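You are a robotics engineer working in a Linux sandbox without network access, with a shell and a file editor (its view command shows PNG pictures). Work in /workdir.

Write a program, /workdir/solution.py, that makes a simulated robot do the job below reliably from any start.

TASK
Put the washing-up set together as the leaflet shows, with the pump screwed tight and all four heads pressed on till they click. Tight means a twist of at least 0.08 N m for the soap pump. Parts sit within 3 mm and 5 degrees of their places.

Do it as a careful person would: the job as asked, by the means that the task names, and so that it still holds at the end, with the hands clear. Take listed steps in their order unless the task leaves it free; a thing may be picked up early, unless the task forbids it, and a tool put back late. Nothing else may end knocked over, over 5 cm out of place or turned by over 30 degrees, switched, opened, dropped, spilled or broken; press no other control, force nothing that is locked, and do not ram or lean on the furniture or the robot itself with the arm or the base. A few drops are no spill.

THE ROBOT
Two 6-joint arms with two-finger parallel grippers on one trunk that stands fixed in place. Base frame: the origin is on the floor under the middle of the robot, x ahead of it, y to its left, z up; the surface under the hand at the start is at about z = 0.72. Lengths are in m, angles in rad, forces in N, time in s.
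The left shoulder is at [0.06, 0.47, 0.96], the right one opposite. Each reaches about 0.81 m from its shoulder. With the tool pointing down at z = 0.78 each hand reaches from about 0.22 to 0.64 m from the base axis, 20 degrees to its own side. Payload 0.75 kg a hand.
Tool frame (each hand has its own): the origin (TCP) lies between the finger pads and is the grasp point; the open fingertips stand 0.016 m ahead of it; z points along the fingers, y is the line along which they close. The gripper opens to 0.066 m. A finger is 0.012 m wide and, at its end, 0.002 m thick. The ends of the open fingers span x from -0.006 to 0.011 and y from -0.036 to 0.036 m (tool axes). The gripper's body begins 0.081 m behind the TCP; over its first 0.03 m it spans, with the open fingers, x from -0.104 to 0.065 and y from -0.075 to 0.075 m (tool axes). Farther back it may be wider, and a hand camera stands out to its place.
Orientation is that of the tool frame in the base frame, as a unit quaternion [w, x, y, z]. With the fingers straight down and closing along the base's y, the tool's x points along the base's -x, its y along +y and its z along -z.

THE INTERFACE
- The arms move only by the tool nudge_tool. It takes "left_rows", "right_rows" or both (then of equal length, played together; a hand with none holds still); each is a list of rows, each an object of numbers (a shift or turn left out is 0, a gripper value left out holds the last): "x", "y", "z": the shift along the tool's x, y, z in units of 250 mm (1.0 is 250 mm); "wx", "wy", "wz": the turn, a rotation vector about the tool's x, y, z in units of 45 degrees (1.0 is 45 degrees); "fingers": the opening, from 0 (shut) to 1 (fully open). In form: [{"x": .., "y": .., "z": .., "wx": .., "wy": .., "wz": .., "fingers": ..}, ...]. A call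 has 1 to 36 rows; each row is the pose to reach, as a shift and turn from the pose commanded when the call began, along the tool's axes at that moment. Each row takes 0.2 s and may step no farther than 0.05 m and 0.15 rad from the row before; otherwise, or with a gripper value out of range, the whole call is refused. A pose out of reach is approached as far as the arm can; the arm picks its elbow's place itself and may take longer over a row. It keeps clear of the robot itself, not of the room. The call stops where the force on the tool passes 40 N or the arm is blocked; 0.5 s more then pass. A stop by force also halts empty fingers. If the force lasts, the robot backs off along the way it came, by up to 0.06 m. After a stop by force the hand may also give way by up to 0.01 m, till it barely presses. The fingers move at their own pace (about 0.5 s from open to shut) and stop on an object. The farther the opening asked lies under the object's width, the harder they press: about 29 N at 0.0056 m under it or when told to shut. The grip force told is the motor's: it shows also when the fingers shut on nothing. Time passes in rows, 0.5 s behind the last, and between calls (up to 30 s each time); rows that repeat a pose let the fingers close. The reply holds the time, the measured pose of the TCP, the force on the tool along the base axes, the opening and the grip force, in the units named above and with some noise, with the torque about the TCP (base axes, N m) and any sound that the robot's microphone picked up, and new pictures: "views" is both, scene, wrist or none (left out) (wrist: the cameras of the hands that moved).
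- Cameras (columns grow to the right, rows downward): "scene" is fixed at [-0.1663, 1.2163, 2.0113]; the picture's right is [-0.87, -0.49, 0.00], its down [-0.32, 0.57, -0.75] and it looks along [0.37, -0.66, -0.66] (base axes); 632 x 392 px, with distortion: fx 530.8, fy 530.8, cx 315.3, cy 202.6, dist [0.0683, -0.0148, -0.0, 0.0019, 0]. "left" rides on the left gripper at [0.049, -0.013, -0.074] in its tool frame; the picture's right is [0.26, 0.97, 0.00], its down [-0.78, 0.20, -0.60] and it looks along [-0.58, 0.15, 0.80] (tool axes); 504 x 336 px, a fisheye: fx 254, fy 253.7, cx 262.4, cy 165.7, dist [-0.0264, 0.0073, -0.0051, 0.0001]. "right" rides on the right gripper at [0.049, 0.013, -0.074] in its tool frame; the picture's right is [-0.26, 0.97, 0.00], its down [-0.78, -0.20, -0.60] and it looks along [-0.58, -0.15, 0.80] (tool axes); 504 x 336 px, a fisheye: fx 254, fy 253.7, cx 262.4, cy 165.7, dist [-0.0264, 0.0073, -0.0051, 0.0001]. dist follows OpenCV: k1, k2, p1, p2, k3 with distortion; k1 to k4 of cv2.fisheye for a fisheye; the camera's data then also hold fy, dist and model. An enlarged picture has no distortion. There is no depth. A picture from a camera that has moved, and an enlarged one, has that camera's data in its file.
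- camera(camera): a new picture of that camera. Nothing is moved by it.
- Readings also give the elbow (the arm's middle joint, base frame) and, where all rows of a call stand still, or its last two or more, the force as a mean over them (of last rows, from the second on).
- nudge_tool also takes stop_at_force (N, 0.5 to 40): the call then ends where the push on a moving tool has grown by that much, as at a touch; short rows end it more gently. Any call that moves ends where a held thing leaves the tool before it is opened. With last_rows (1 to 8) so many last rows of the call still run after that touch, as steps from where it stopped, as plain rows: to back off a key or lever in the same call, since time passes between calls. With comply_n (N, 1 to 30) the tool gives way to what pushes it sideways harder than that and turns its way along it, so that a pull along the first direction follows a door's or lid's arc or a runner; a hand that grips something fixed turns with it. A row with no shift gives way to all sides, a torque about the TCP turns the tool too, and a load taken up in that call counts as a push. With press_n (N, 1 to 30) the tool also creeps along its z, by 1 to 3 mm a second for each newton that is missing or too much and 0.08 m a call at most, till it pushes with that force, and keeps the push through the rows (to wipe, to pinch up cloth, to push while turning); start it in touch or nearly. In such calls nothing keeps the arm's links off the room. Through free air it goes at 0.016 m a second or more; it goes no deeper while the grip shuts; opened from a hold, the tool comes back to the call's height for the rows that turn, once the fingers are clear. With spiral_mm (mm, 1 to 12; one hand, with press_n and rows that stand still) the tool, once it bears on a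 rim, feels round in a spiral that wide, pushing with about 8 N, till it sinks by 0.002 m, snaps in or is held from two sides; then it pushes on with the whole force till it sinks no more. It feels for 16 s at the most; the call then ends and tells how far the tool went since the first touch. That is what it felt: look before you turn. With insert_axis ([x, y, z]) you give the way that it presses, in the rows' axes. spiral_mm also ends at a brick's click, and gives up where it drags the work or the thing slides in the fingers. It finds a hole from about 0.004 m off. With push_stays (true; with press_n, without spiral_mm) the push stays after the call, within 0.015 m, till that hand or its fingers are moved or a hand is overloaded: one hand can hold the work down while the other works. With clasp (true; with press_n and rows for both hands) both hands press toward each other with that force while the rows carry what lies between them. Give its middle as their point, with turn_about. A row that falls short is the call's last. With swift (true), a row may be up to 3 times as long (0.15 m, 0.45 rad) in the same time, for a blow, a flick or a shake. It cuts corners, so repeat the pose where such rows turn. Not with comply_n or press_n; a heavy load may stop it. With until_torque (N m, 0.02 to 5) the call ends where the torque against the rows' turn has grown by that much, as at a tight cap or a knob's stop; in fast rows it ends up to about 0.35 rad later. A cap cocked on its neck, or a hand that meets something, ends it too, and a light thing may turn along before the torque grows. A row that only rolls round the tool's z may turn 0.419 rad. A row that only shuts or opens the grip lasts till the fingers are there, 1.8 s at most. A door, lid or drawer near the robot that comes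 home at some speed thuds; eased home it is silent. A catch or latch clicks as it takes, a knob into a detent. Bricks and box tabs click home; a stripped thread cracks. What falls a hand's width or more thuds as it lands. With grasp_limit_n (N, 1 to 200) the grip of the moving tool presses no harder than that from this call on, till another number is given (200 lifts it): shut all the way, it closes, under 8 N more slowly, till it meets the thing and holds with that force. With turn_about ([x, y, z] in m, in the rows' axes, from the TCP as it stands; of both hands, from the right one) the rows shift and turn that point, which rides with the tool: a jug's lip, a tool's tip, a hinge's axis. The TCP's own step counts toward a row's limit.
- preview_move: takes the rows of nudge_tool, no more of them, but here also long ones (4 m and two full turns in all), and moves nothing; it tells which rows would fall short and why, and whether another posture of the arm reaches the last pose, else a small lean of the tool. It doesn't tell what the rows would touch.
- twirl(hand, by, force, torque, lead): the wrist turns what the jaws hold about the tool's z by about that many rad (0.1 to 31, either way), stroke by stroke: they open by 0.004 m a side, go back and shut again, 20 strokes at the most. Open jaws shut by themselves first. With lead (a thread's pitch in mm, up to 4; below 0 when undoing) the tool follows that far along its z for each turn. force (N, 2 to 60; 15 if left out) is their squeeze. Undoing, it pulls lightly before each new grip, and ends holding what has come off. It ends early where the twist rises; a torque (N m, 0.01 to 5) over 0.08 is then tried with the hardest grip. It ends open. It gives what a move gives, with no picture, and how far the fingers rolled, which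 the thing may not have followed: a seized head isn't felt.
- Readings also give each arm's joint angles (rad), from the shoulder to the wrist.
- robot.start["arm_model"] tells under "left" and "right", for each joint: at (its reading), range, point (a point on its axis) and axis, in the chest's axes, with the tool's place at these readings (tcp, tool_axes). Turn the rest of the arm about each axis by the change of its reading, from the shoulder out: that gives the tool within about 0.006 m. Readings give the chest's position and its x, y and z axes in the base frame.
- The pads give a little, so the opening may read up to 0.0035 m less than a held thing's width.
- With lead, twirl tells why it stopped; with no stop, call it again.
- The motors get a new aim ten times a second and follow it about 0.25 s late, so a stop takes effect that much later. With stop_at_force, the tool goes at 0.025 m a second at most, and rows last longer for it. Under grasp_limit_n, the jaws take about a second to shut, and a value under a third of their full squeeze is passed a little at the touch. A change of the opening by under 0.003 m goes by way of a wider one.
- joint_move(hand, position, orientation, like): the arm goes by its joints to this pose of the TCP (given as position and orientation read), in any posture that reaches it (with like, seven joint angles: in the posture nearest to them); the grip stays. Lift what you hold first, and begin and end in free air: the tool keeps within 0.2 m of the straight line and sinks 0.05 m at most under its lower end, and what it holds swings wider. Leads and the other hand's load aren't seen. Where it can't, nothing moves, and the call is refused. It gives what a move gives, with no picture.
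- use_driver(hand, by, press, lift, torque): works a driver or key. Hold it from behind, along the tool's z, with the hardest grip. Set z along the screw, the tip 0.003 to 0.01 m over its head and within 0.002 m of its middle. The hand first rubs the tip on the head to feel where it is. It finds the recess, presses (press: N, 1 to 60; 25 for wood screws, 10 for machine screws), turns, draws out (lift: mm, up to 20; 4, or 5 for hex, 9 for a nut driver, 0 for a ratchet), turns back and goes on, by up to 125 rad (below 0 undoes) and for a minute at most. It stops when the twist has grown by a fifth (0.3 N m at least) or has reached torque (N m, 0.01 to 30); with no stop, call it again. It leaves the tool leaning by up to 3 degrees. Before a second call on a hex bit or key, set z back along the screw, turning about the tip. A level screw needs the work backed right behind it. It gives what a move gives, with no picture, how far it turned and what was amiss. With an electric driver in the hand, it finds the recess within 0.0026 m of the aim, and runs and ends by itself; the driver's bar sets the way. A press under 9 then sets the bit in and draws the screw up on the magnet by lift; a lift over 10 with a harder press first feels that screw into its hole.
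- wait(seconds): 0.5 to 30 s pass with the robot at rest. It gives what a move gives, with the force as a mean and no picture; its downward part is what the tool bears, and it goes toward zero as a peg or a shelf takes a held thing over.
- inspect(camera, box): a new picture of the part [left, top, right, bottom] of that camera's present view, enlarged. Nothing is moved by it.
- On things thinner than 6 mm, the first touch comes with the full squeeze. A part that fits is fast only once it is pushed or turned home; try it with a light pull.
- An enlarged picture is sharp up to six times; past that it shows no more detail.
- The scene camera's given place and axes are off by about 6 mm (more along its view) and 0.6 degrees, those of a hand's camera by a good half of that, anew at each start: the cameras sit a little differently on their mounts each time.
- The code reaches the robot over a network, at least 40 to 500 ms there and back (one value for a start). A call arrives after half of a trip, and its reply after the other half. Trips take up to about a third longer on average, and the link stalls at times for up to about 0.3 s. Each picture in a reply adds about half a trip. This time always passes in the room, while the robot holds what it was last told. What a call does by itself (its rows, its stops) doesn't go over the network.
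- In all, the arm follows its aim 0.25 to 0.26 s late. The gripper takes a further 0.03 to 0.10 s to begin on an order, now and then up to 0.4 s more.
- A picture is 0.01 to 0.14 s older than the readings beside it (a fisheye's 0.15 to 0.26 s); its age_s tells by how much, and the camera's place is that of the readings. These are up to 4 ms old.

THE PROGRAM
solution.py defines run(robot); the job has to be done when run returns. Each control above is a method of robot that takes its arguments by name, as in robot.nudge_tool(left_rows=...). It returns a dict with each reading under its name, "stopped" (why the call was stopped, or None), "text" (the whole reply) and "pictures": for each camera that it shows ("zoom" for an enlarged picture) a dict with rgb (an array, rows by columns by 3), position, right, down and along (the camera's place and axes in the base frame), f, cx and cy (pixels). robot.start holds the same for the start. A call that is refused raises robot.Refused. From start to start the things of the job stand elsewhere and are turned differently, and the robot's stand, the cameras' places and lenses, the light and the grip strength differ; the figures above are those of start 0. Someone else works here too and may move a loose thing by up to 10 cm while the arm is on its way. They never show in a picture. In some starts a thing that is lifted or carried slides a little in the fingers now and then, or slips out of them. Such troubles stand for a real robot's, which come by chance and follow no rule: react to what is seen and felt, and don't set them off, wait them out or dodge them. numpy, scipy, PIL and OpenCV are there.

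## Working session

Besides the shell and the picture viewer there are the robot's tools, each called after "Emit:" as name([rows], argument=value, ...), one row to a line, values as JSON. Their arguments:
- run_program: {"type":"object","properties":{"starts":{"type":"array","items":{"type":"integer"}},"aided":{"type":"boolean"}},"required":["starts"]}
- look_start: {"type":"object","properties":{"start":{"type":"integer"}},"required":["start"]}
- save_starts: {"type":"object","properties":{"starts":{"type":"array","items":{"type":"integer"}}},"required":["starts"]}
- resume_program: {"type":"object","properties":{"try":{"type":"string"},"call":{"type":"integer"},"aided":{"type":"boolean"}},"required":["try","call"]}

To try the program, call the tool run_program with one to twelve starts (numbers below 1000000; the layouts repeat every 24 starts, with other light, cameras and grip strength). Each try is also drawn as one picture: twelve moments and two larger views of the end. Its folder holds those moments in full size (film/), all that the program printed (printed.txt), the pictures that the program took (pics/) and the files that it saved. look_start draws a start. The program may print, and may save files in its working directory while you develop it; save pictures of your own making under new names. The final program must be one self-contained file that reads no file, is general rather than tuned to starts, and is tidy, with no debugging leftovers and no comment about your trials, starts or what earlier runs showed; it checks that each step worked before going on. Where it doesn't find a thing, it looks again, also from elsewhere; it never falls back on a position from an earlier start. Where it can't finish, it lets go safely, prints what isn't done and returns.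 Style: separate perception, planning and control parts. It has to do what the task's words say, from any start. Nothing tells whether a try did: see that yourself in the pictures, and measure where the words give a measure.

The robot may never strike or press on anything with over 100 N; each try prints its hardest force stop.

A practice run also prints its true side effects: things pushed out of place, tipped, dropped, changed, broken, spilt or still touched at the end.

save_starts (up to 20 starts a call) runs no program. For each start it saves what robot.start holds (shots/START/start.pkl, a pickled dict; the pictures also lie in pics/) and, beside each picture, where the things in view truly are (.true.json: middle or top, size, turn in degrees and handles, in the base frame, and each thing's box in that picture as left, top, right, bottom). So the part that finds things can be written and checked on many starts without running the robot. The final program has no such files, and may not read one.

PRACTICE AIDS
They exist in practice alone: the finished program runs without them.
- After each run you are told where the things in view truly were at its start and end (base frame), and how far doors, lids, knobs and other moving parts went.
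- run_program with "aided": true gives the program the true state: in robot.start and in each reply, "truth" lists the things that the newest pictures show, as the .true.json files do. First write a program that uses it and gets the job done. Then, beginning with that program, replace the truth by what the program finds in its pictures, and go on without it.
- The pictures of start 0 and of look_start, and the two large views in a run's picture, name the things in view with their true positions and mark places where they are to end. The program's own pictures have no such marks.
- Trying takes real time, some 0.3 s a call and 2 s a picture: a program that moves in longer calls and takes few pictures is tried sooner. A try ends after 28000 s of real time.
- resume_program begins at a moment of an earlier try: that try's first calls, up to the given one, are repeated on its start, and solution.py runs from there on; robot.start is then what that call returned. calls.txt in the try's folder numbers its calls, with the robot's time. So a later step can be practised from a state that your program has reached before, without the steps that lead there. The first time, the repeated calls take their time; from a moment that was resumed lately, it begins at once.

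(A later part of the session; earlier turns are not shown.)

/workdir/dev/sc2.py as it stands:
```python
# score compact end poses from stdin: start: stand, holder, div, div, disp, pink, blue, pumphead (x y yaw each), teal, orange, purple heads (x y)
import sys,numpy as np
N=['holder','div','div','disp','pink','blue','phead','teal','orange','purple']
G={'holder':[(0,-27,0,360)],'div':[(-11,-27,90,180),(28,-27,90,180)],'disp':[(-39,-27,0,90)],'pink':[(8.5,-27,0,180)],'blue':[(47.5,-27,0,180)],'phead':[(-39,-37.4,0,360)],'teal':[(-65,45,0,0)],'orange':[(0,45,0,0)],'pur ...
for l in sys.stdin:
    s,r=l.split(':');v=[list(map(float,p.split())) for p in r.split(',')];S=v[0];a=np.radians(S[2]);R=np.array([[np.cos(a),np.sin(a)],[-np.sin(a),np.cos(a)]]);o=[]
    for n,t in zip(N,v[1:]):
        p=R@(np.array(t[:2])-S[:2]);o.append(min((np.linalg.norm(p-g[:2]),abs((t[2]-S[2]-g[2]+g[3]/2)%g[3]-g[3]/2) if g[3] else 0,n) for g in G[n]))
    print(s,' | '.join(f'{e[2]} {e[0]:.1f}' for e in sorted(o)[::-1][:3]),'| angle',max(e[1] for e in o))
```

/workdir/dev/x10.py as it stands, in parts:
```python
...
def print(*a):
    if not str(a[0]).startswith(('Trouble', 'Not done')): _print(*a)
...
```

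Emit:
run_program(starts=[151,153,156,158,161,162,164,166,168,169,171,172])

```text
start 151: the program ran to its end; ended at 1653 s after 1069 calls; force stops 0; side effects: none; picture: runs/059_start151/film.png
truly, at the start (base frame, m): stone sink stand middle [0.419, -0.053, 0.748], turned -25.0 degrees; white sponge holder middle [0.666, 0.346, 0.76], turned -179.0 degrees; green divider middle [0.443, 0.175, 0.768], turned -90.0 degrees; green divider middle [0.502, 0.175, 0.768], turned -90.0 degrees; green soap dispenser middle [0.328, 0.106, 0.77], turned 160.0 degrees; pink sponge block middle [0.354, 0.27, 0.762], turned 71.0 degrees; blue scouring block middle [0.551, 0.176, 0.771], turned -94.0 degrees; teal tipped brush handle middle [0.645, -0.435, 0.784], turned -90.0 degrees; orange tipped brush handle middle [0.645, -0.275, 0.784], turned -90.0 degrees; purple tipped brush handle middle [0.645, -0.355, 0.784], turned -90.0 degrees; soap pump middle [0.736, 0.28, 0.735], turned 135.0 degrees; pump head middle [0.431, 0.398, 0.729], turned 159.0 degrees; teal bottle brush head middle [0.73, -0.325, 0.755], turned -102.0 degrees; orange pot brush head middle [0.528, -0.338, 0.754], turned -73.0 degrees; purple sponge head middle [0.656, -0.588, 0.753], turned -81.0 degrees; walnut drying board middle [0.55, -0.355, 0.737], turned -90.0 degrees
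truly, at the end (base frame, m): stone sink stand middle [0.334, 0.015, 0.748], turned 8.0 degrees; white sponge holder middle [0.338, -0.012, 0.763], turned 8.0 degrees; green divider middle [0.366, -0.008, 0.775], turned -82.0 degrees; green divider middle [0.327, -0.013, 0.775], turned -82.0 degrees; green soap dispenser middle [0.3, -0.017, 0.786], turned -173.0 degrees; pink sponge block middle [0.347, -0.011, 0.778], turned -172.0 degrees; blue scouring block middle [0.386, -0.006, 0.778], turned 8.0 degrees; teal tipped brush handle middle [0.264, 0.051, 0.795], turned -41.0 degrees; orange tipped brush handle middle [0.327, 0.059, 0.795], turned -60.0 degrees; purple tipped brush handle middle [0.392, 0.068, 0.795], turned -42.0 degrees; soap pump middle [0.3, -0.017, 0.807], turned 98.0 degrees; pump head middle [0.301, -0.028, 0.864], turned 7.0 degrees; teal bottle brush head middle [0.264, 0.051, 0.875], turned -59.0 degrees; orange pot brush head middle [0.327, 0.059, 0.865], turned -54.0 degrees; purple sponge head middle [0.392, 0.068, 0.873], turned 61.0 degrees; walnut drying board middle [0.55, -0.355, 0.737], turned -90.0 degrees
The washing-up set is put together.

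start 153: the program ran to its end; ended at 1661 s after 1187 calls; force stops 0; side effects: none; picture: runs/059_start153/film.png
truly, at the start (base frame, m): stone sink stand middle [0.474, -0.071, 0.748], turned 6.0 degrees; white sponge holder middle [0.757, 0.248, 0.758], turned -18.0 degrees; green divider middle [0.492, 0.175, 0.768], turned -90.0 degrees; green divider middle [0.552, 0.175, 0.768], turned -90.0 degrees; green soap dispenser middle [0.354, 0.128, 0.77], turned -145.0 degrees; pink sponge block middle [0.587, 0.306, 0.771], turned 28.0 degrees; blue scouring block middle [0.4, 0.299, 0.734], turned -52.0 degrees; teal tipped brush handle middle [0.695, -0.435, 0.784], turned -90.0 degrees; orange tipped brush handle middle [0.695, -0.275, 0.784], turned -90.0 degrees; purple tipped brush handle middle [0.695, -0.355, 0.784], turned -90.0 degrees; soap pump middle [0.672, 0.364, 0.744], turned -32.0 degrees; pump head middle [0.428, 0.06, 0.73], turned 91.0 degrees; teal bottle brush head middle [0.602, -0.341, 0.764], turned 30.0 degrees; orange pot brush head middle [0.44, -0.275, 0.745], turned 8.0 degrees; purple sponge head middle [0.654, -0.522, 0.753], turned -144.0 degrees; beech drying board middle [0.6, 0.245, 0.749], turned -90.0 degrees
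truly, at the end (base frame, m): stone sink stand middle [0.339, 0.005, 0.748], turned 27.0 degrees; white sponge holder middle [0.351, -0.019, 0.763], turned 27.0 degrees; green divider middle [0.376, -0.006, 0.775], turned -63.0 degrees; green divider middle [0.341, -0.024, 0.775], turned -63.0 degrees; green soap dispenser middle [0.316, -0.035, 0.786], turned 117.0 degrees; pink sponge block middle [0.359, -0.014, 0.778], turned 27.0 degrees; blue scouring block middle [0.393, 0.002, 0.778], turned -153.0 degrees; teal tipped brush handle middle [0.261, 0.016, 0.795], turned -22.0 degrees; orange tipped brush handle middle [0.319, 0.046, 0.795], turned -90.0 degrees; purple tipped brush handle middle [0.376, 0.075, 0.795], turned -58.0 degrees; soap pump middle [0.316, -0.035, 0.807], turned -12.0 degrees; pump head middle [0.321, -0.045, 0.864], turned 28.0 degrees; teal bottle brush head middle [0.261, 0.016, 0.875], turned 75.0 degrees; orange pot brush head middle [0.319, 0.046, 0.866], turned 52.0 degrees; purple sponge head middle [0.376, 0.075, 0.873], turned -87.0 degrees; walnut drying board middle [0.6, -0.355, 0.737], turned -90.0 degrees
Trouble: the pump is not seen in the hand.
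Trouble: the pump could not be fitted as it was held.
The washing-up set is put together.

start 156: the program ran to its end; ended at 1674 s after 1066 calls; force stops 0; side effects: none; picture: runs/059_start156/film.png
truly, at the start (base frame, m): stone sink stand middle [0.453, -0.133, 0.748], turned -81.0 degrees; white sponge holder middle [0.635, 0.225, 0.76], turned -94.0 degrees; green divider middle [0.492, 0.125, 0.768], turned -90.0 degrees; green divider middle [0.552, 0.125, 0.768], turned -90.0 degrees; green soap dispenser middle [0.542, 0.398, 0.744], turned 159.0 degrees; pink sponge block middle [0.327, 0.189, 0.762], turned 87.0 degrees; blue scouring block middle [0.481, 0.244, 0.771], turned 102.0 degrees; teal tipped brush handle middle [0.695, -0.485, 0.784], turned -90.0 degrees; orange tipped brush handle middle [0.695, -0.325, 0.784], turned -90.0 degrees; purple tipped brush handle middle [0.695, -0.405, 0.784], turned -90.0 degrees; soap pump middle [0.415, 0.13, 0.735], turned -113.0 degrees; pump head middle [0.442, 0.068, 0.73], turned 5.0 degrees; teal bottle brush head middle [0.461, -0.318, 0.764], turned -52.0 degrees; orange pot brush head middle [0.598, -0.317, 0.754], turned 91.0 degrees; purple sponge head middle [0.755, -0.526, 0.753], turned -102.0 degrees; beech drying board middle [0.6, 0.195, 0.749], turned -90.0 degrees
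truly, at the end (base frame, m): stone sink stand middle [0.356, -0.002, 0.748], turned -56.0 degrees; white sponge holder middle [0.334, -0.017, 0.763], turned -57.0 degrees; green divider middle [0.349, -0.041, 0.775], turned -146.0 degrees; green divider middle [0.328, -0.008, 0.775], turned -147.0 degrees; green soap dispenser middle [0.313, 0.014, 0.786], turned 124.0 degrees; pink sponge block middle [0.338, -0.024, 0.778], turned 123.0 degrees; blue scouring block middle [0.36, -0.056, 0.778], turned 124.0 degrees; teal tipped brush handle middle [0.357, 0.077, 0.795], turned -54.0 degrees; orange tipped brush handle middle [0.393, 0.023, 0.795], turned -13.0 degrees; purple tipped brush handle middle [0.43, -0.031, 0.796], turned -48.0 degrees; soap pump middle [0.313, 0.014, 0.807], turned -66.0 degrees; pump head middle [0.304, 0.009, 0.864], turned -56.0 degrees; teal bottle brush head middle [0.358, 0.077, 0.875], turned -77.0 degrees; orange pot brush head middle [0.393, 0.023, 0.865], turned 122.0 degrees; purple sponge head middle [0.431, -0.031, 0.873], turned 9.0 degrees; walnut drying board middle [0.6, -0.405, 0.737], turned -90.0 degrees
The washing-up set is put together.

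start 158: the program ran to its end; ended at 1807 s after 1154 calls; force stops 0; side effects: none; picture: runs/059_start158/film.png
truly, at the start (base frame, m): stone sink stand middle [0.41, -0.148, 0.748], turned -12.0 degrees; white sponge holder middle [0.605, 0.14, 0.76], turned 53.0 degrees; green divider middle [0.443, 0.125, 0.768], turned -90.0 degrees; green divider middle [0.502, 0.125, 0.768], turned -90.0 degrees; green soap dispenser middle [0.562, 0.317, 0.779], turned 138.0 degrees; pink sponge block middle [0.715, 0.189, 0.762], turned -79.0 degrees; blue scouring block middle [0.351, 0.141, 0.734], turned 10.0 degrees; teal tipped brush handle middle [0.645, -0.485, 0.784], turned -90.0 degrees; orange tipped brush handle middle [0.645, -0.325, 0.784], turned -90.0 degrees; purple tipped brush handle middle [0.645, -0.405, 0.784], turned -90.0 degrees; soap pump middle [0.48, 0.047, 0.739], turned 52.0 degrees; pump head middle [0.374, 0.312, 0.73], turned 36.0 degrees; teal bottle brush head middle [0.57, -0.216, 0.755], turned 113.0 degrees; orange pot brush head middle [0.624, -0.568, 0.745], turned -105.0 degrees; purple sponge head middle [0.456, -0.3, 0.762], turned 11.0 degrees; wooden tray middle [0.45, 0.748, 0.737], turned -90.0 degrees
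truly, at the end (base frame, m): stone sink stand middle [0.341, -0.01, 0.748], turned -7.0 degrees; white sponge holder middle [0.337, -0.038, 0.763], turned -7.0 degrees; green divider middle [0.364, -0.041, 0.775], turned -97.0 degrees; green divider middle [0.326, -0.037, 0.775], turned -97.0 degrees; green soap dispenser middle [0.297, -0.032, 0.786], turned 174.0 degrees; pink sponge block middle [0.345, -0.038, 0.778], turned 173.0 degrees; blue scouring block middle [0.383, -0.043, 0.778], turned -7.0 degrees; teal tipped brush handle middle [0.281, 0.042, 0.795], turned -13.0 degrees; orange tipped brush handle middle [0.345, 0.035, 0.795], turned -62.0 degrees; purple tipped brush handle middle [0.41, 0.027, 0.795], turned -28.0 degrees; soap pump middle [0.297, -0.032, 0.807], turned 58.0 degrees; pump head middle [0.295, -0.043, 0.864], turned -7.0 degrees; teal bottle brush head middle [0.281, 0.042, 0.875], turned 151.0 degrees; orange pot brush head middle [0.345, 0.035, 0.865], turned -73.0 degrees; purple sponge head middle [0.41, 0.027, 0.873], turned -42.0 degrees; walnut drying board middle [0.55, -0.405, 0.737], turned -90.0 degrees
The washing-up set is put together.

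start 161: the program ran to its end; ended at 2219 s after 1259 calls; force stops 1, the hardest at 40 N; side effects: none; picture: runs/059_start161/film.png
truly, at the start (base frame, m): stone sink stand middle [0.52, -0.062, 0.748], turned -26.0 degrees; white sponge holder middle [0.357, 0.167, 0.751], turned 110.0 degrees; green divider middle [0.442, 0.175, 0.768], turned -90.0 degrees; green divider middle [0.502, 0.175, 0.768], turned -90.0 degrees; green soap dispenser middle [0.376, 0.322, 0.77], turned -161.0 degrees; pink sponge block middle [0.75, 0.31, 0.734], turned 179.0 degrees; blue scouring block middle [0.363, 0.406, 0.762], turned -94.0 degrees; teal tipped brush handle middle [0.645, -0.435, 0.784], turned -90.0 degrees; orange tipped brush handle middle [0.645, -0.275, 0.784], turned -90.0 degrees; purple tipped brush handle middle [0.645, -0.355, 0.784], turned -90.0 degrees; soap pump middle [0.635, 0.38, 0.743], turned -47.0 degrees; pump head middle [0.492, 0.095, 0.729], turned 26.0 degrees; teal bottle brush head middle [0.597, -0.528, 0.755], turned 139.0 degrees; orange pot brush head middle [0.448, -0.598, 0.745], turned 164.0 degrees; purple sponge head middle [0.464, -0.162, 0.739], turned -13.0 degrees; beech drying board middle [0.55, 0.245, 0.749], turned -90.0 degrees
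truly, at the end (base frame, m): stone sink stand middle [0.342, 0.023, 0.748], turned 8.0 degrees; white sponge holder middle [0.347, -0.004, 0.763], turned 8.0 degrees; green divider middle [0.374, 0.0, 0.775], turned -83.0 degrees; green divider middle [0.335, -0.005, 0.775], turned -82.0 degrees; green soap dispenser middle [0.308, -0.01, 0.786], turned -82.0 degrees; pink sponge block middle [0.355, -0.004, 0.778], turned 7.0 degrees; blue scouring block middle [0.394, 0.002, 0.778], turned -173.0 degrees; teal tipped brush handle middle [0.272, 0.059, 0.795], turned 1.0 degrees; orange tipped brush handle middle [0.336, 0.067, 0.795], turned -46.0 degrees; purple tipped brush handle middle [0.4, 0.076, 0.795], turned -49.0 degrees; soap pump middle [0.308, -0.01, 0.807], turned -36.0 degrees; pump head middle [0.309, -0.021, 0.864], turned 7.0 degrees; teal bottle brush head middle [0.272, 0.059, 0.875], turned -128.0 degrees; orange pot brush head middle [0.336, 0.067, 0.865], turned 81.0 degrees; purple sponge head middle [0.4, 0.076, 0.873], turned -101.0 degrees; walnut drying board middle [0.55, -0.355, 0.737], turned -90.0 degrees
Trouble: the holder is not where it was.
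Trouble: a move ended early: stopped in row 2 (right hand): the force on the tool passed its limit at 40 N (the readings are from after the stop); the commanded pose is now the measured one.
Trouble: the pink block slid in the fingers.
Trouble: the teal handle slid in the fingers.
The washing-up set is put together.

start 162: the program ran to its end; ended at 1560 s after 1081 calls; force stops 0; side effects: none; picture: runs/059_start162/film.png
truly, at the start (base frame, m): stone sink stand middle [0.45, 0.012, 0.748], turned -89.0 degrees; white sponge holder middle [0.653, 0.397, 0.76], turned -73.0 degrees; green divider middle [0.443, 0.225, 0.768], turned -90.0 degrees; green divider middle [0.502, 0.225, 0.768], turned -90.0 degrees; green soap dispenser middle [0.542, 0.498, 0.77], turned -61.0 degrees; pink sponge block middle [0.759, 0.313, 0.762], turned -135.0 degrees; blue scouring block middle [0.519, 0.289, 0.771], turned 59.0 degrees; teal tipped brush handle middle [0.645, -0.385, 0.784], turned -90.0 degrees; orange tipped brush handle middle [0.645, -0.225, 0.784], turned -90.0 degrees; purple tipped brush handle middle [0.645, -0.305, 0.784], turned -90.0 degrees; soap pump middle [0.502, 0.344, 0.743], turned -73.0 degrees; pump head middle [0.372, 0.41, 0.73], turned -104.0 degrees; teal bottle brush head middle [0.504, -0.125, 0.737], turned -1.0 degrees; orange pot brush head middle [0.388, -0.158, 0.745], turned -172.0 degrees; purple sponge head middle [0.63, -0.497, 0.739], turned -175.0 degrees; walnut drying board middle [0.55, -0.305, 0.737], turned -90.0 degrees
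truly, at the end (base frame, m): stone sink stand middle [0.308, 0.005, 0.748], turned -91.0 degrees; white sponge holder middle [0.28, 0.007, 0.763], turned -91.0 degrees; green divider middle [0.281, 0.018, 0.775], turned -1.0 degrees; green divider middle [0.279, -0.021, 0.775], turned -1.0 degrees; green soap dispenser middle [0.281, 0.046, 0.786], turned -180.0 degrees; pink sponge block middle [0.28, -0.001, 0.778], turned -91.0 degrees; blue scouring block middle [0.28, -0.041, 0.778], turned -91.0 degrees; orange tipped brush handle middle [0.352, 0.004, 0.795], turned -61.0 degrees; purple tipped brush handle middle [0.351, -0.06, 0.795], turned -66.0 degrees; soap pump middle [0.281, 0.046, 0.807], turned -90.0 degrees; pump head middle [0.27, 0.046, 0.864], turned -91.0 degrees; teal bottle brush head middle [0.355, 0.069, 0.875], turned -58.0 degrees; orange pot brush head middle [0.353, 0.004, 0.866], turned -180.0 degrees; purple sponge head middle [0.351, -0.061, 0.873], turned -92.0 degrees; walnut drying board middle [0.55, -0.305, 0.737], turned -90.0 degrees; beech drying board middle [0.55, 0.295, 0.749], turned -90.0 degrees
The washing-up set is put together.

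start 164: the program ran to its end; ended at 1369 s after 931 calls; force stops 0; side effects: none; picture: runs/059_start164/film.png
truly, at the start (base frame, m): stone sink stand middle [0.407, 0.037, 0.748], turned 155.0 degrees; white sponge holder middle [0.478, 0.468, 0.755], turned -11.0 degrees; green divider middle [0.442, 0.225, 0.768], turned -90.0 degrees; green divider middle [0.502, 0.225, 0.768], turned -90.0 degrees; green soap dispenser middle [0.63, 0.374, 0.779], turned -134.0 degrees; pink sponge block middle [0.352, 0.22, 0.762], turned -165.0 degrees; blue scouring block middle [0.584, 0.282, 0.771], turned -171.0 degrees; teal tipped brush handle middle [0.645, -0.385, 0.784], turned -90.0 degrees; orange tipped brush handle middle [0.645, -0.225, 0.784], turned -90.0 degrees; purple tipped brush handle middle [0.645, -0.305, 0.784], turned -90.0 degrees; soap pump middle [0.66, 0.106, 0.735], turned 3.0 degrees; pump head middle [0.369, 0.306, 0.73], turned -124.0 degrees; teal bottle brush head middle [0.426, -0.319, 0.764], turned 19.0 degrees; orange pot brush head middle [0.545, -0.128, 0.745], turned -28.0 degrees; purple sponge head middle [0.558, -0.423, 0.762], turned 121.0 degrees; walnut drying board middle [0.55, -0.305, 0.737], turned -90.0 degrees
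truly, at the end (base frame, m): stone sink stand middle [0.347, 0.023, 0.748], turned 149.0 degrees; white sponge holder middle [0.362, 0.046, 0.763], turned 148.0 degrees; green divider middle [0.338, 0.061, 0.775], turned -122.0 degrees; green divider middle [0.371, 0.04, 0.775], turned -122.0 degrees; green soap dispenser middle [0.394, 0.025, 0.786], turned -122.0 degrees; pink sponge block middle [0.355, 0.051, 0.778], turned 148.0 degrees; blue scouring block middle [0.322, 0.071, 0.778], turned 148.0 degrees; teal tipped brush handle middle [0.379, -0.049, 0.795], turned -31.0 degrees; orange tipped brush handle middle [0.324, -0.016, 0.795], turned -48.0 degrees; purple tipped brush handle middle [0.268, 0.019, 0.795], turned -52.0 degrees; soap pump middle [0.394, 0.025, 0.807], turned -32.0 degrees; pump head middle [0.4, 0.033, 0.864], turned 145.0 degrees; teal bottle brush head middle [0.379, -0.049, 0.875], turned 48.0 degrees; orange pot brush head middle [0.324, -0.016, 0.865], turned -55.0 degrees; purple sponge head middle [0.268, 0.019, 0.873], turned -121.0 degrees; beech drying board middle [0.55, 0.295, 0.749], turned -90.0 degrees
The washing-up set is put together.

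start 166: the program ran to its end; ended at 1732 s after 1030 calls; force stops 0; side effects: none; picture: runs/059_start166/film.png
truly, at the start (base frame, m): stone sink stand middle [0.416, -0.036, 0.748], turned 52.0 degrees; white sponge holder middle [0.748, 0.268, 0.756], turned 11.0 degrees; green divider middle [0.443, 0.225, 0.768], turned -90.0 degrees; green divider middle [0.502, 0.225, 0.768], turned -90.0 degrees; green soap dispenser middle [0.299, 0.458, 0.77], turned -139.0 degrees; pink sponge block middle [0.33, 0.129, 0.762], turned 33.0 degrees; blue scouring block middle [0.554, 0.278, 0.771], turned 149.0 degrees; teal tipped brush handle middle [0.645, -0.385, 0.784], turned -90.0 degrees; orange tipped brush handle middle [0.645, -0.225, 0.784], turned -90.0 degrees; purple tipped brush handle middle [0.645, -0.305, 0.784], turned -90.0 degrees; soap pump middle [0.488, 0.437, 0.735], turned -150.0 degrees; pump head middle [0.354, 0.317, 0.73], turned 53.0 degrees; teal bottle brush head middle [0.584, -0.385, 0.764], turned 5.0 degrees; orange pot brush head middle [0.447, -0.434, 0.754], turned 156.0 degrees; purple sponge head middle [0.441, -0.247, 0.762], turned -122.0 degrees; beech drying board middle [0.55, 0.295, 0.749], turned -90.0 degrees
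truly, at the end (base frame, m): stone sink stand middle [0.351, 0.021, 0.748], turned 61.0 degrees; white sponge holder middle [0.374, 0.008, 0.763], turned 61.0 degrees; green divider middle [0.388, 0.031, 0.775], turned -29.0 degrees; green divider middle [0.369, -0.002, 0.775], turned -29.0 degrees; green soap dispenser middle [0.355, -0.026, 0.786], turned -120.0 degrees; pink sponge block middle [0.378, 0.015, 0.778], turned -119.0 degrees; blue scouring block middle [0.397, 0.049, 0.778], turned 61.0 degrees; teal tipped brush handle middle [0.28, -0.015, 0.795], turned -30.0 degrees; orange tipped brush handle middle [0.311, 0.042, 0.795], turned -64.0 degrees; purple tipped brush handle middle [0.343, 0.099, 0.795], turned -42.0 degrees; soap pump middle [0.355, -0.026, 0.807], turned -31.0 degrees; pump head middle [0.364, -0.031, 0.864], turned 60.0 degrees; teal bottle brush head middle [0.28, -0.015, 0.875], turned 52.0 degrees; orange pot brush head middle [0.311, 0.042, 0.866], turned 159.0 degrees; purple sponge head middle [0.343, 0.099, 0.873], turned -156.0 degrees; beech drying board middle [0.55, 0.295, 0.749], turned -90.0 degrees
The washing-up set is put together.

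start 168: the program ran to its end; ended at 1649 s after 1017 calls; force stops 0; side effects: none; picture: runs/059_start168/film.png
truly, at the start (base frame, m): stone sink stand middle [0.373, 0.003, 0.748], turned 129.0 degrees; white sponge holder middle [0.66, 0.41, 0.76], turned 174.0 degrees; green divider middle [0.493, 0.225, 0.768], turned -90.0 degrees; green divider middle [0.552, 0.225, 0.768], turned -90.0 degrees; green soap dispenser middle [0.376, 0.419, 0.744], turned 6.0 degrees; pink sponge block middle [0.37, 0.311, 0.762], turned 104.0 degrees; blue scouring block middle [0.621, 0.326, 0.771], turned 25.0 degrees; teal tipped brush handle middle [0.695, -0.385, 0.784], turned -90.0 degrees; orange tipped brush handle middle [0.695, -0.225, 0.784], turned -90.0 degrees; purple tipped brush handle middle [0.695, -0.305, 0.784], turned -90.0 degrees; soap pump middle [0.562, 0.457, 0.736], turned 17.0 degrees; pump head middle [0.595, 0.152, 0.73], turned -121.0 degrees; teal bottle brush head middle [0.538, -0.256, 0.764], turned 35.0 degrees; orange pot brush head middle [0.556, -0.471, 0.745], turned 179.0 degrees; purple sponge head middle [0.395, -0.287, 0.739], turned 77.0 degrees; wooden tray middle [0.5, 0.848, 0.737], turned -90.0 degrees
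truly, at the end (base frame, m): stone sink stand middle [0.341, 0.044, 0.748], turned 117.0 degrees; white sponge holder middle [0.365, 0.057, 0.763], turned 117.0 degrees; green divider middle [0.37, 0.047, 0.775], turned 27.0 degrees; green divider middle [0.353, 0.082, 0.775], turned 26.0 degrees; green soap dispenser middle [0.383, 0.022, 0.786], turned -63.0 degrees; pink sponge block middle [0.362, 0.065, 0.778], turned 117.0 degrees; blue scouring block middle [0.344, 0.1, 0.778], turned -64.0 degrees; teal tipped brush handle middle [0.331, -0.034, 0.795], turned -44.0 degrees; orange tipped brush handle middle [0.301, 0.024, 0.795], turned -69.0 degrees; purple tipped brush handle middle [0.272, 0.082, 0.795], turned -59.0 degrees; soap pump middle [0.383, 0.022, 0.807], turned -74.0 degrees; pump head middle [0.393, 0.027, 0.864], turned 117.0 degrees; teal bottle brush head middle [0.331, -0.034, 0.875], turned 62.0 degrees; orange pot brush head middle [0.301, 0.024, 0.866], turned -64.0 degrees; purple sponge head middle [0.272, 0.081, 0.873], turned 144.0 degrees; walnut drying board middle [0.6, -0.305, 0.737], turned -90.0 degrees
The washing-up set is put together.

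start 169: the program ran to its end; ended at 1511 s after 1068 calls; force stops 0; side effects: none; picture: runs/059_start169/film.png
truly, at the start (base frame, m): stone sink stand middle [0.36, -0.04, 0.748], turned -4.0 degrees; white sponge holder middle [0.699, 0.277, 0.759], turned 176.0 degrees; green divider middle [0.443, 0.125, 0.768], turned -90.0 degrees; green divider middle [0.502, 0.125, 0.768], turned -90.0 degrees; green soap dispenser middle [0.545, 0.24, 0.779], turned -23.0 degrees; pink sponge block middle [0.529, -0.007, 0.762], turned -120.0 degrees; blue scouring block middle [0.559, 0.382, 0.734], turned -103.0 degrees; teal tipped brush handle middle [0.645, -0.485, 0.784], turned -90.0 degrees; orange tipped brush handle middle [0.645, -0.325, 0.784], turned -90.0 degrees; purple tipped brush handle middle [0.645, -0.405, 0.784], turned -90.0 degrees; soap pump middle [0.665, 0.136, 0.743], turned -176.0 degrees; pump head middle [0.576, 0.154, 0.739], turned -113.0 degrees; teal bottle brush head middle [0.743, -0.418, 0.755], turned -105.0 degrees; orange pot brush head middle [0.491, -0.17, 0.745], turned -38.0 degrees; purple sponge head middle [0.639, -0.095, 0.753], turned 39.0 degrees; walnut drying board middle [0.55, -0.405, 0.737], turned -90.0 degrees
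truly, at the end (base frame, m): stone sink stand middle [0.324, -0.012, 0.748], turned -5.0 degrees; white sponge holder middle [0.321, -0.039, 0.763], turned -6.0 degrees; green divider middle [0.31, -0.038, 0.775], turned -96.0 degrees; green divider middle [0.349, -0.041, 0.775], turned -95.0 degrees; green soap dispenser middle [0.283, -0.034, 0.786], turned -6.0 degrees; pink sponge block middle [0.329, -0.04, 0.778], turned -6.0 degrees; blue scouring block middle [0.369, -0.043, 0.778], turned -5.0 degrees; teal tipped brush handle middle [0.263, 0.038, 0.795], turned -2.0 degrees; orange tipped brush handle middle [0.327, 0.032, 0.795], turned -67.0 degrees; purple tipped brush handle middle [0.392, 0.027, 0.795], turned -34.0 degrees; soap pump middle [0.283, -0.034, 0.807], turned 0.0 degrees; pump head middle [0.282, -0.045, 0.864], turned -6.0 degrees; teal bottle brush head middle [0.263, 0.039, 0.875], turned -4.0 degrees; orange pot brush head middle [0.327, 0.032, 0.866], turned -54.0 degrees; purple sponge head middle [0.392, 0.027, 0.873], turned 125.0 degrees; walnut drying board middle [0.55, -0.405, 0.737], turned -90.0 degrees
The washing-up set is put together.

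start 171: the program ran to its end; ended at 1599 s after 1010 calls; force stops 0; side effects: none; picture: runs/059_start171/film.png
truly, at the start (base frame, m): stone sink stand middle [0.547, -0.008, 0.748], turned -54.0 degrees; white sponge holder middle [0.714, 0.305, 0.758], turned -45.0 degrees; green divider middle [0.443, 0.225, 0.768], turned -90.0 degrees; green divider middle [0.502, 0.225, 0.768], turned -90.0 degrees; green soap dispenser middle [0.293, 0.174, 0.77], turned -110.0 degrees; pink sponge block middle [0.326, 0.266, 0.743], turned 84.0 degrees; blue scouring block middle [0.343, 0.419, 0.734], turned 15.0 degrees; teal tipped brush handle middle [0.645, -0.385, 0.784], turned -90.0 degrees; orange tipped brush handle middle [0.645, -0.225, 0.784], turned -90.0 degrees; purple tipped brush handle middle [0.645, -0.305, 0.784], turned -90.0 degrees; soap pump middle [0.414, 0.333, 0.743], turned 120.0 degrees; pump head middle [0.548, 0.462, 0.73], turned 70.0 degrees; teal bottle brush head middle [0.381, -0.135, 0.755], turned 5.0 degrees; orange pot brush head middle [0.466, -0.299, 0.754], turned 111.0 degrees; purple sponge head middle [0.395, -0.249, 0.753], turned 129.0 degrees; beech drying board middle [0.55, 0.295, 0.749], turned -90.0 degrees
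truly, at the end (base frame, m): stone sink stand middle [0.342, -0.004, 0.748], turned -43.0 degrees; white sponge holder middle [0.323, -0.024, 0.763], turned -44.0 degrees; green divider middle [0.315, -0.016, 0.775], turned -134.0 degrees; green divider middle [0.343, -0.043, 0.775], turned 46.0 degrees; green soap dispenser middle [0.295, 0.003, 0.786], turned -133.0 degrees; pink sponge block middle [0.329, -0.029, 0.778], turned 136.0 degrees; blue scouring block middle [0.358, -0.057, 0.778], turned -44.0 degrees; teal tipped brush handle middle [0.326, 0.073, 0.795], turned -45.0 degrees; orange tipped brush handle middle [0.373, 0.029, 0.795], turned -18.0 degrees; purple tipped brush handle middle [0.42, -0.016, 0.795], turned -56.0 degrees; soap pump middle [0.295, 0.003, 0.807], turned -43.0 degrees; pump head middle [0.288, -0.004, 0.864], turned -43.0 degrees; teal bottle brush head middle [0.326, 0.073, 0.875], turned -28.0 degrees; orange pot brush head middle [0.373, 0.029, 0.866], turned -127.0 degrees; purple sponge head middle [0.42, -0.015, 0.873], turned 132.0 degrees; walnut drying board middle [0.55, -0.305, 0.737], turned -90.0 degrees
The washing-up set is put together.

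start 172: the program ran to its end; ended at 1674 s after 1145 calls; force stops 0; side effects: none; picture: runs/059_start172/film.png
truly, at the start (base frame, m): stone sink stand middle [0.548, -0.112, 0.748], turned 90.0 degrees; white sponge holder middle [0.684, 0.244, 0.76], turned -113.0 degrees; green divider middle [0.443, 0.125, 0.768], turned -90.0 degrees; green divider middle [0.502, 0.125, 0.768], turned -90.0 degrees; green soap dispenser middle [0.585, 0.085, 0.779], turned 68.0 degrees; pink sponge block middle [0.426, -0.067, 0.762], turned 79.0 degrees; blue scouring block middle [0.312, 0.294, 0.762], turned -41.0 degrees; teal tipped brush handle middle [0.645, -0.485, 0.784], turned -90.0 degrees; orange tipped brush handle middle [0.645, -0.325, 0.784], turned -90.0 degrees; purple tipped brush handle middle [0.645, -0.405, 0.784], turned -90.0 degrees; soap pump middle [0.482, 0.209, 0.744], turned -57.0 degrees; pump head middle [0.653, -0.096, 0.73], turned -168.0 degrees; teal bottle brush head middle [0.772, -0.345, 0.738], turned 102.0 degrees; orange pot brush head middle [0.497, -0.344, 0.754], turned 139.0 degrees; purple sponge head middle [0.347, -0.056, 0.753], turned -20.0 degrees; walnut drying board middle [0.55, -0.405, 0.737], turned -90.0 degrees
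truly, at the end (base frame, m): stone sink stand middle [0.306, 0.026, 0.748], turned 56.0 degrees; white sponge holder middle [0.329, 0.01, 0.763], turned 55.0 degrees; green divider middle [0.345, 0.033, 0.775], turned -35.0 degrees; green divider middle [0.323, 0.001, 0.775], turned -35.0 degrees; green soap dispenser middle [0.306, -0.021, 0.786], turned -35.0 degrees; pink sponge block middle [0.333, 0.017, 0.778], turned 55.0 degrees; blue scouring block middle [0.355, 0.05, 0.778], turned -125.0 degrees; teal tipped brush handle middle [0.233, -0.002, 0.795], turned -20.0 degrees; orange tipped brush handle middle [0.269, 0.051, 0.795], turned -65.0 degrees; purple tipped brush handle middle [0.306, 0.104, 0.795], turned -21.0 degrees; soap pump middle [0.306, -0.021, 0.807], turned 25.0 degrees; pump head middle [0.315, -0.027, 0.864], turned 56.0 degrees; teal bottle brush head middle [0.233, -0.003, 0.875], turned 100.0 degrees; orange pot brush head middle [0.269, 0.051, 0.866], turned 176.0 degrees; purple sponge head middle [0.306, 0.104, 0.873], turned 17.0 degrees; walnut drying board middle [0.55, -0.405, 0.737], turned -90.0 degrees
The washing-up set is put together.
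```

```bash
cd /workdir && python dev/sc2.py <<'EOF'
151: 334 15 8,338 -12 8,366 -8 -82,327 -13 -82,300 -17 -173,347 -11 -172,386 -6 8,301 -28 7,264 51,327 59,392 68
153: 339 5 27,351 -19 27,376 -6 -63,341 -24 -63,316 -35 117,359 -14 27,393 2 -153,321 -45 28,261 16,319 46,376 75
156: 356 -2 -56,334 -17 -57,349 -41 -146,328 -8 -147,313 14 124,338 -24 123,360 -56 124,304 9 -56,358 77,393 23,431 -31
158: 341 -10 -7,337 -38 -7,364 -41 -97,326 -37 -97,297 -32 174,345 -38 173,383 -43 -7,295 -43 -7,281 42,345 35,410 27
161: 342 23 8,347 -4 8,374 0 -83,335 -5 -82,308 -10 -82,355 -4 7,394 2 -173,309 -21 7,272 59,336 67,400 76
162: 308 5 -91,280 7 -91,281 18 -1,279 -21 -1,281 46 -180,280 -1 -91,280 -41 -91,270 46 -91,355 69,353 4,351 -61
164: 347 23 149,362 46 148,338 61 -122,371 40 -122,394 25 -122,355 51 148,322 71 148,400 33 145,379 -49,324 -16,268 19
166: 351 21 61,374 8 61,388 31 -29,369 -2 -29,355 -26 -120,378 15 -119,397 49 61,364 -31 60,280 -15,311 42,343 99
168: 341 44 117,365 57 117,370 47 27,353 82 26,383 22 -63,362 65 117,344 100 -64,393 27 117,331 -34,301 24,272 81
169: 324 -12 -5,321 -39 -6,310 -38 -96,349 -41 -95,283 -34 -6,329 -40 -6,369 -43 -5,282 -45 -6,263 39,327 32,392 27
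171: 342 -4 -43,323 -24 -44,315 -16 -134,343 -43 46,295 3 -133,329 -29 136,358 -57 -44,288 -4 -43,326 73,373 29,420 -15
172: 306 26 56,329 10 55,345 33 -35,323 1 -35,306 -21 -35,333 17 55,355 50 -125,315 -27 56,233 -3,269 51,306 104
EOF
cmp solution.py runs/059_start161/solution.py && echo same; grep -v "nudge_tool$\|inspect$" runs/059_start161/calls.txt | head -3 | cut -c1-200
python - <<'EOF'
import glob,os,cv2,numpy as np
def pairs(d):
    ins=[c for c in map(str.split,open(d+'/calls.txt')) if c[-1]=='inspect']
    files=sorted(glob.glob(d+'/pics/*_zoom.png'),key=lambda f:int(os.path.basename(f).split('_')[0]))
    return list(zip(ins[::-1],files[::-1]))[::-1]
P=pairs('runs/059_start161'); print(len(P))
sel=P[36:310:3][:88]+pairs('runs/059_start162')[-48::6]
ims=[]
for c,f in sel:
    im=cv2.resize(cv2.imread(f),(150,100),interpolation=cv2.INTER_AREA); cv2.putText(im,c[0],(2,12),0,.42,(0,255,255),1); ims.append(im)
ims+=[ims[0]*0]*(-len(ims)%12)
cv2.imwrite('tmp/m161.png',np.vstack([np.hstack(ims[i:i+12]) for i in range(0,len(ims),12)]))
EOF
```

```text
151 blue 1.5 | pink 0.9 | orange 0.9 | angle 1.0
153 disp 1.8 | pink 1.2 | phead 1.1 | angle 1.0
156 disp 1.7 | purple 1.4 | teal 1.0 | angle 1.0
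158 phead 2.8 | disp 2.0 | blue 1.9 | angle 1.0
161 pink 1.7 | phead 1.6 | blue 1.5 | angle 1.0
162 pink 2.2 | div 2.1 | phead 1.9 | angle 1.0
164 phead 2.0 | blue 1.9 | pink 1.5 | angle 4.0
166 div 1.4 | orange 1.0 | teal 1.0 | angle 1.0
168 blue 1.5 | pink 1.4 | phead 1.2 | angle 1.0
169 disp 1.5 | orange 1.2 | pink 1.2 | angle 1.0
171 div 1.1 | pink 1.0 | blue 0.9 | angle 1.0
172 div 1.5 | purple 1.4 | div 1.1 | angle 1.0
same
376
```

View /workdir/tmp/m161.png

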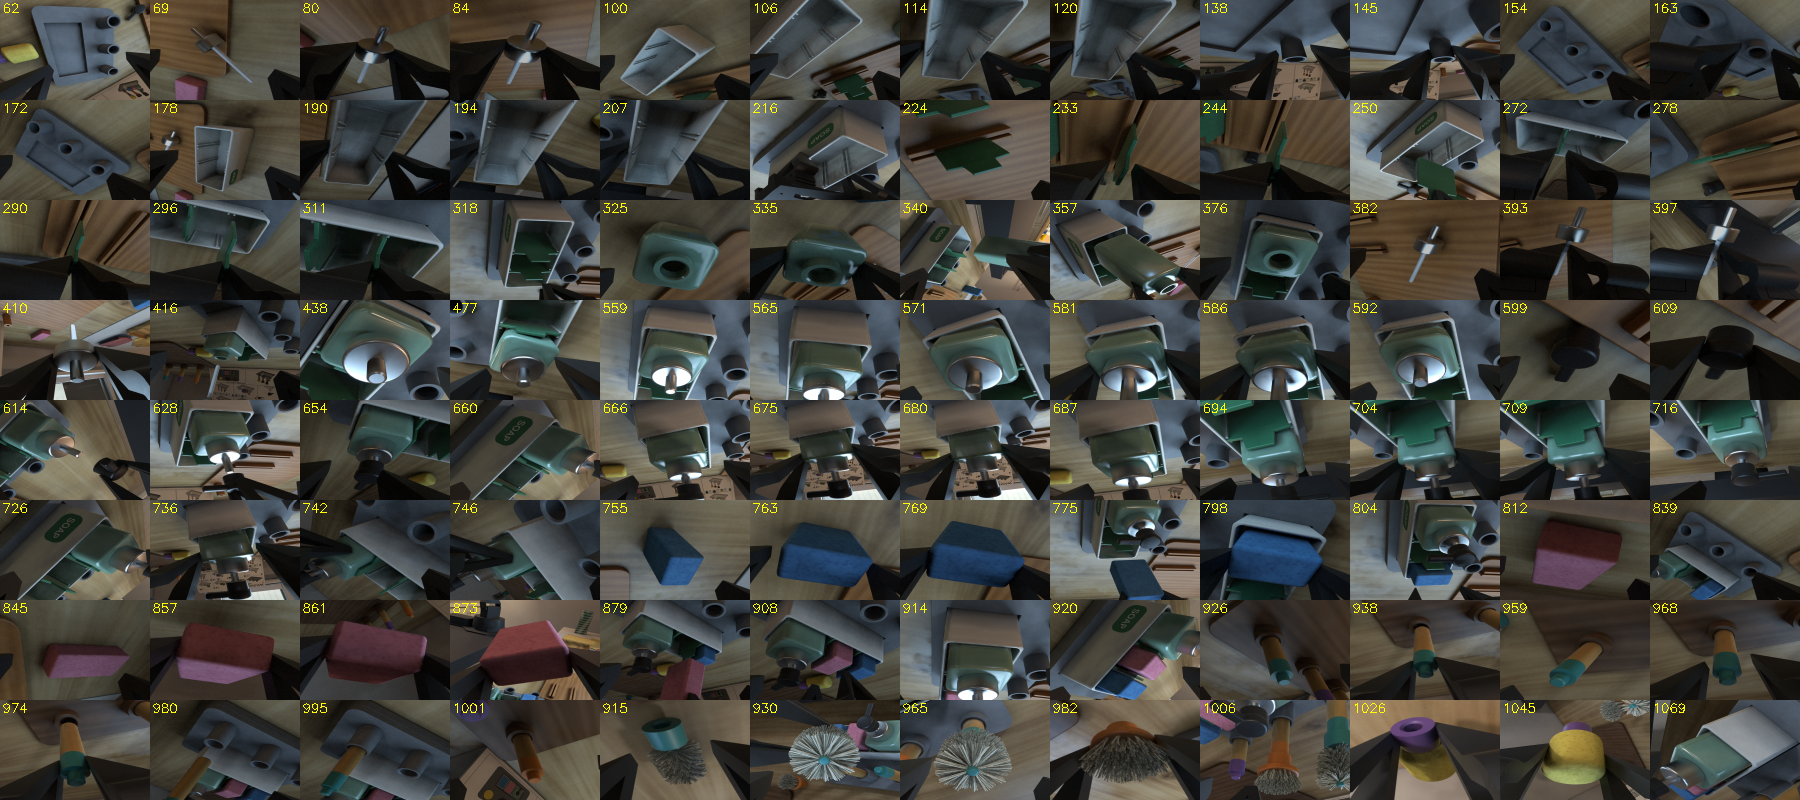

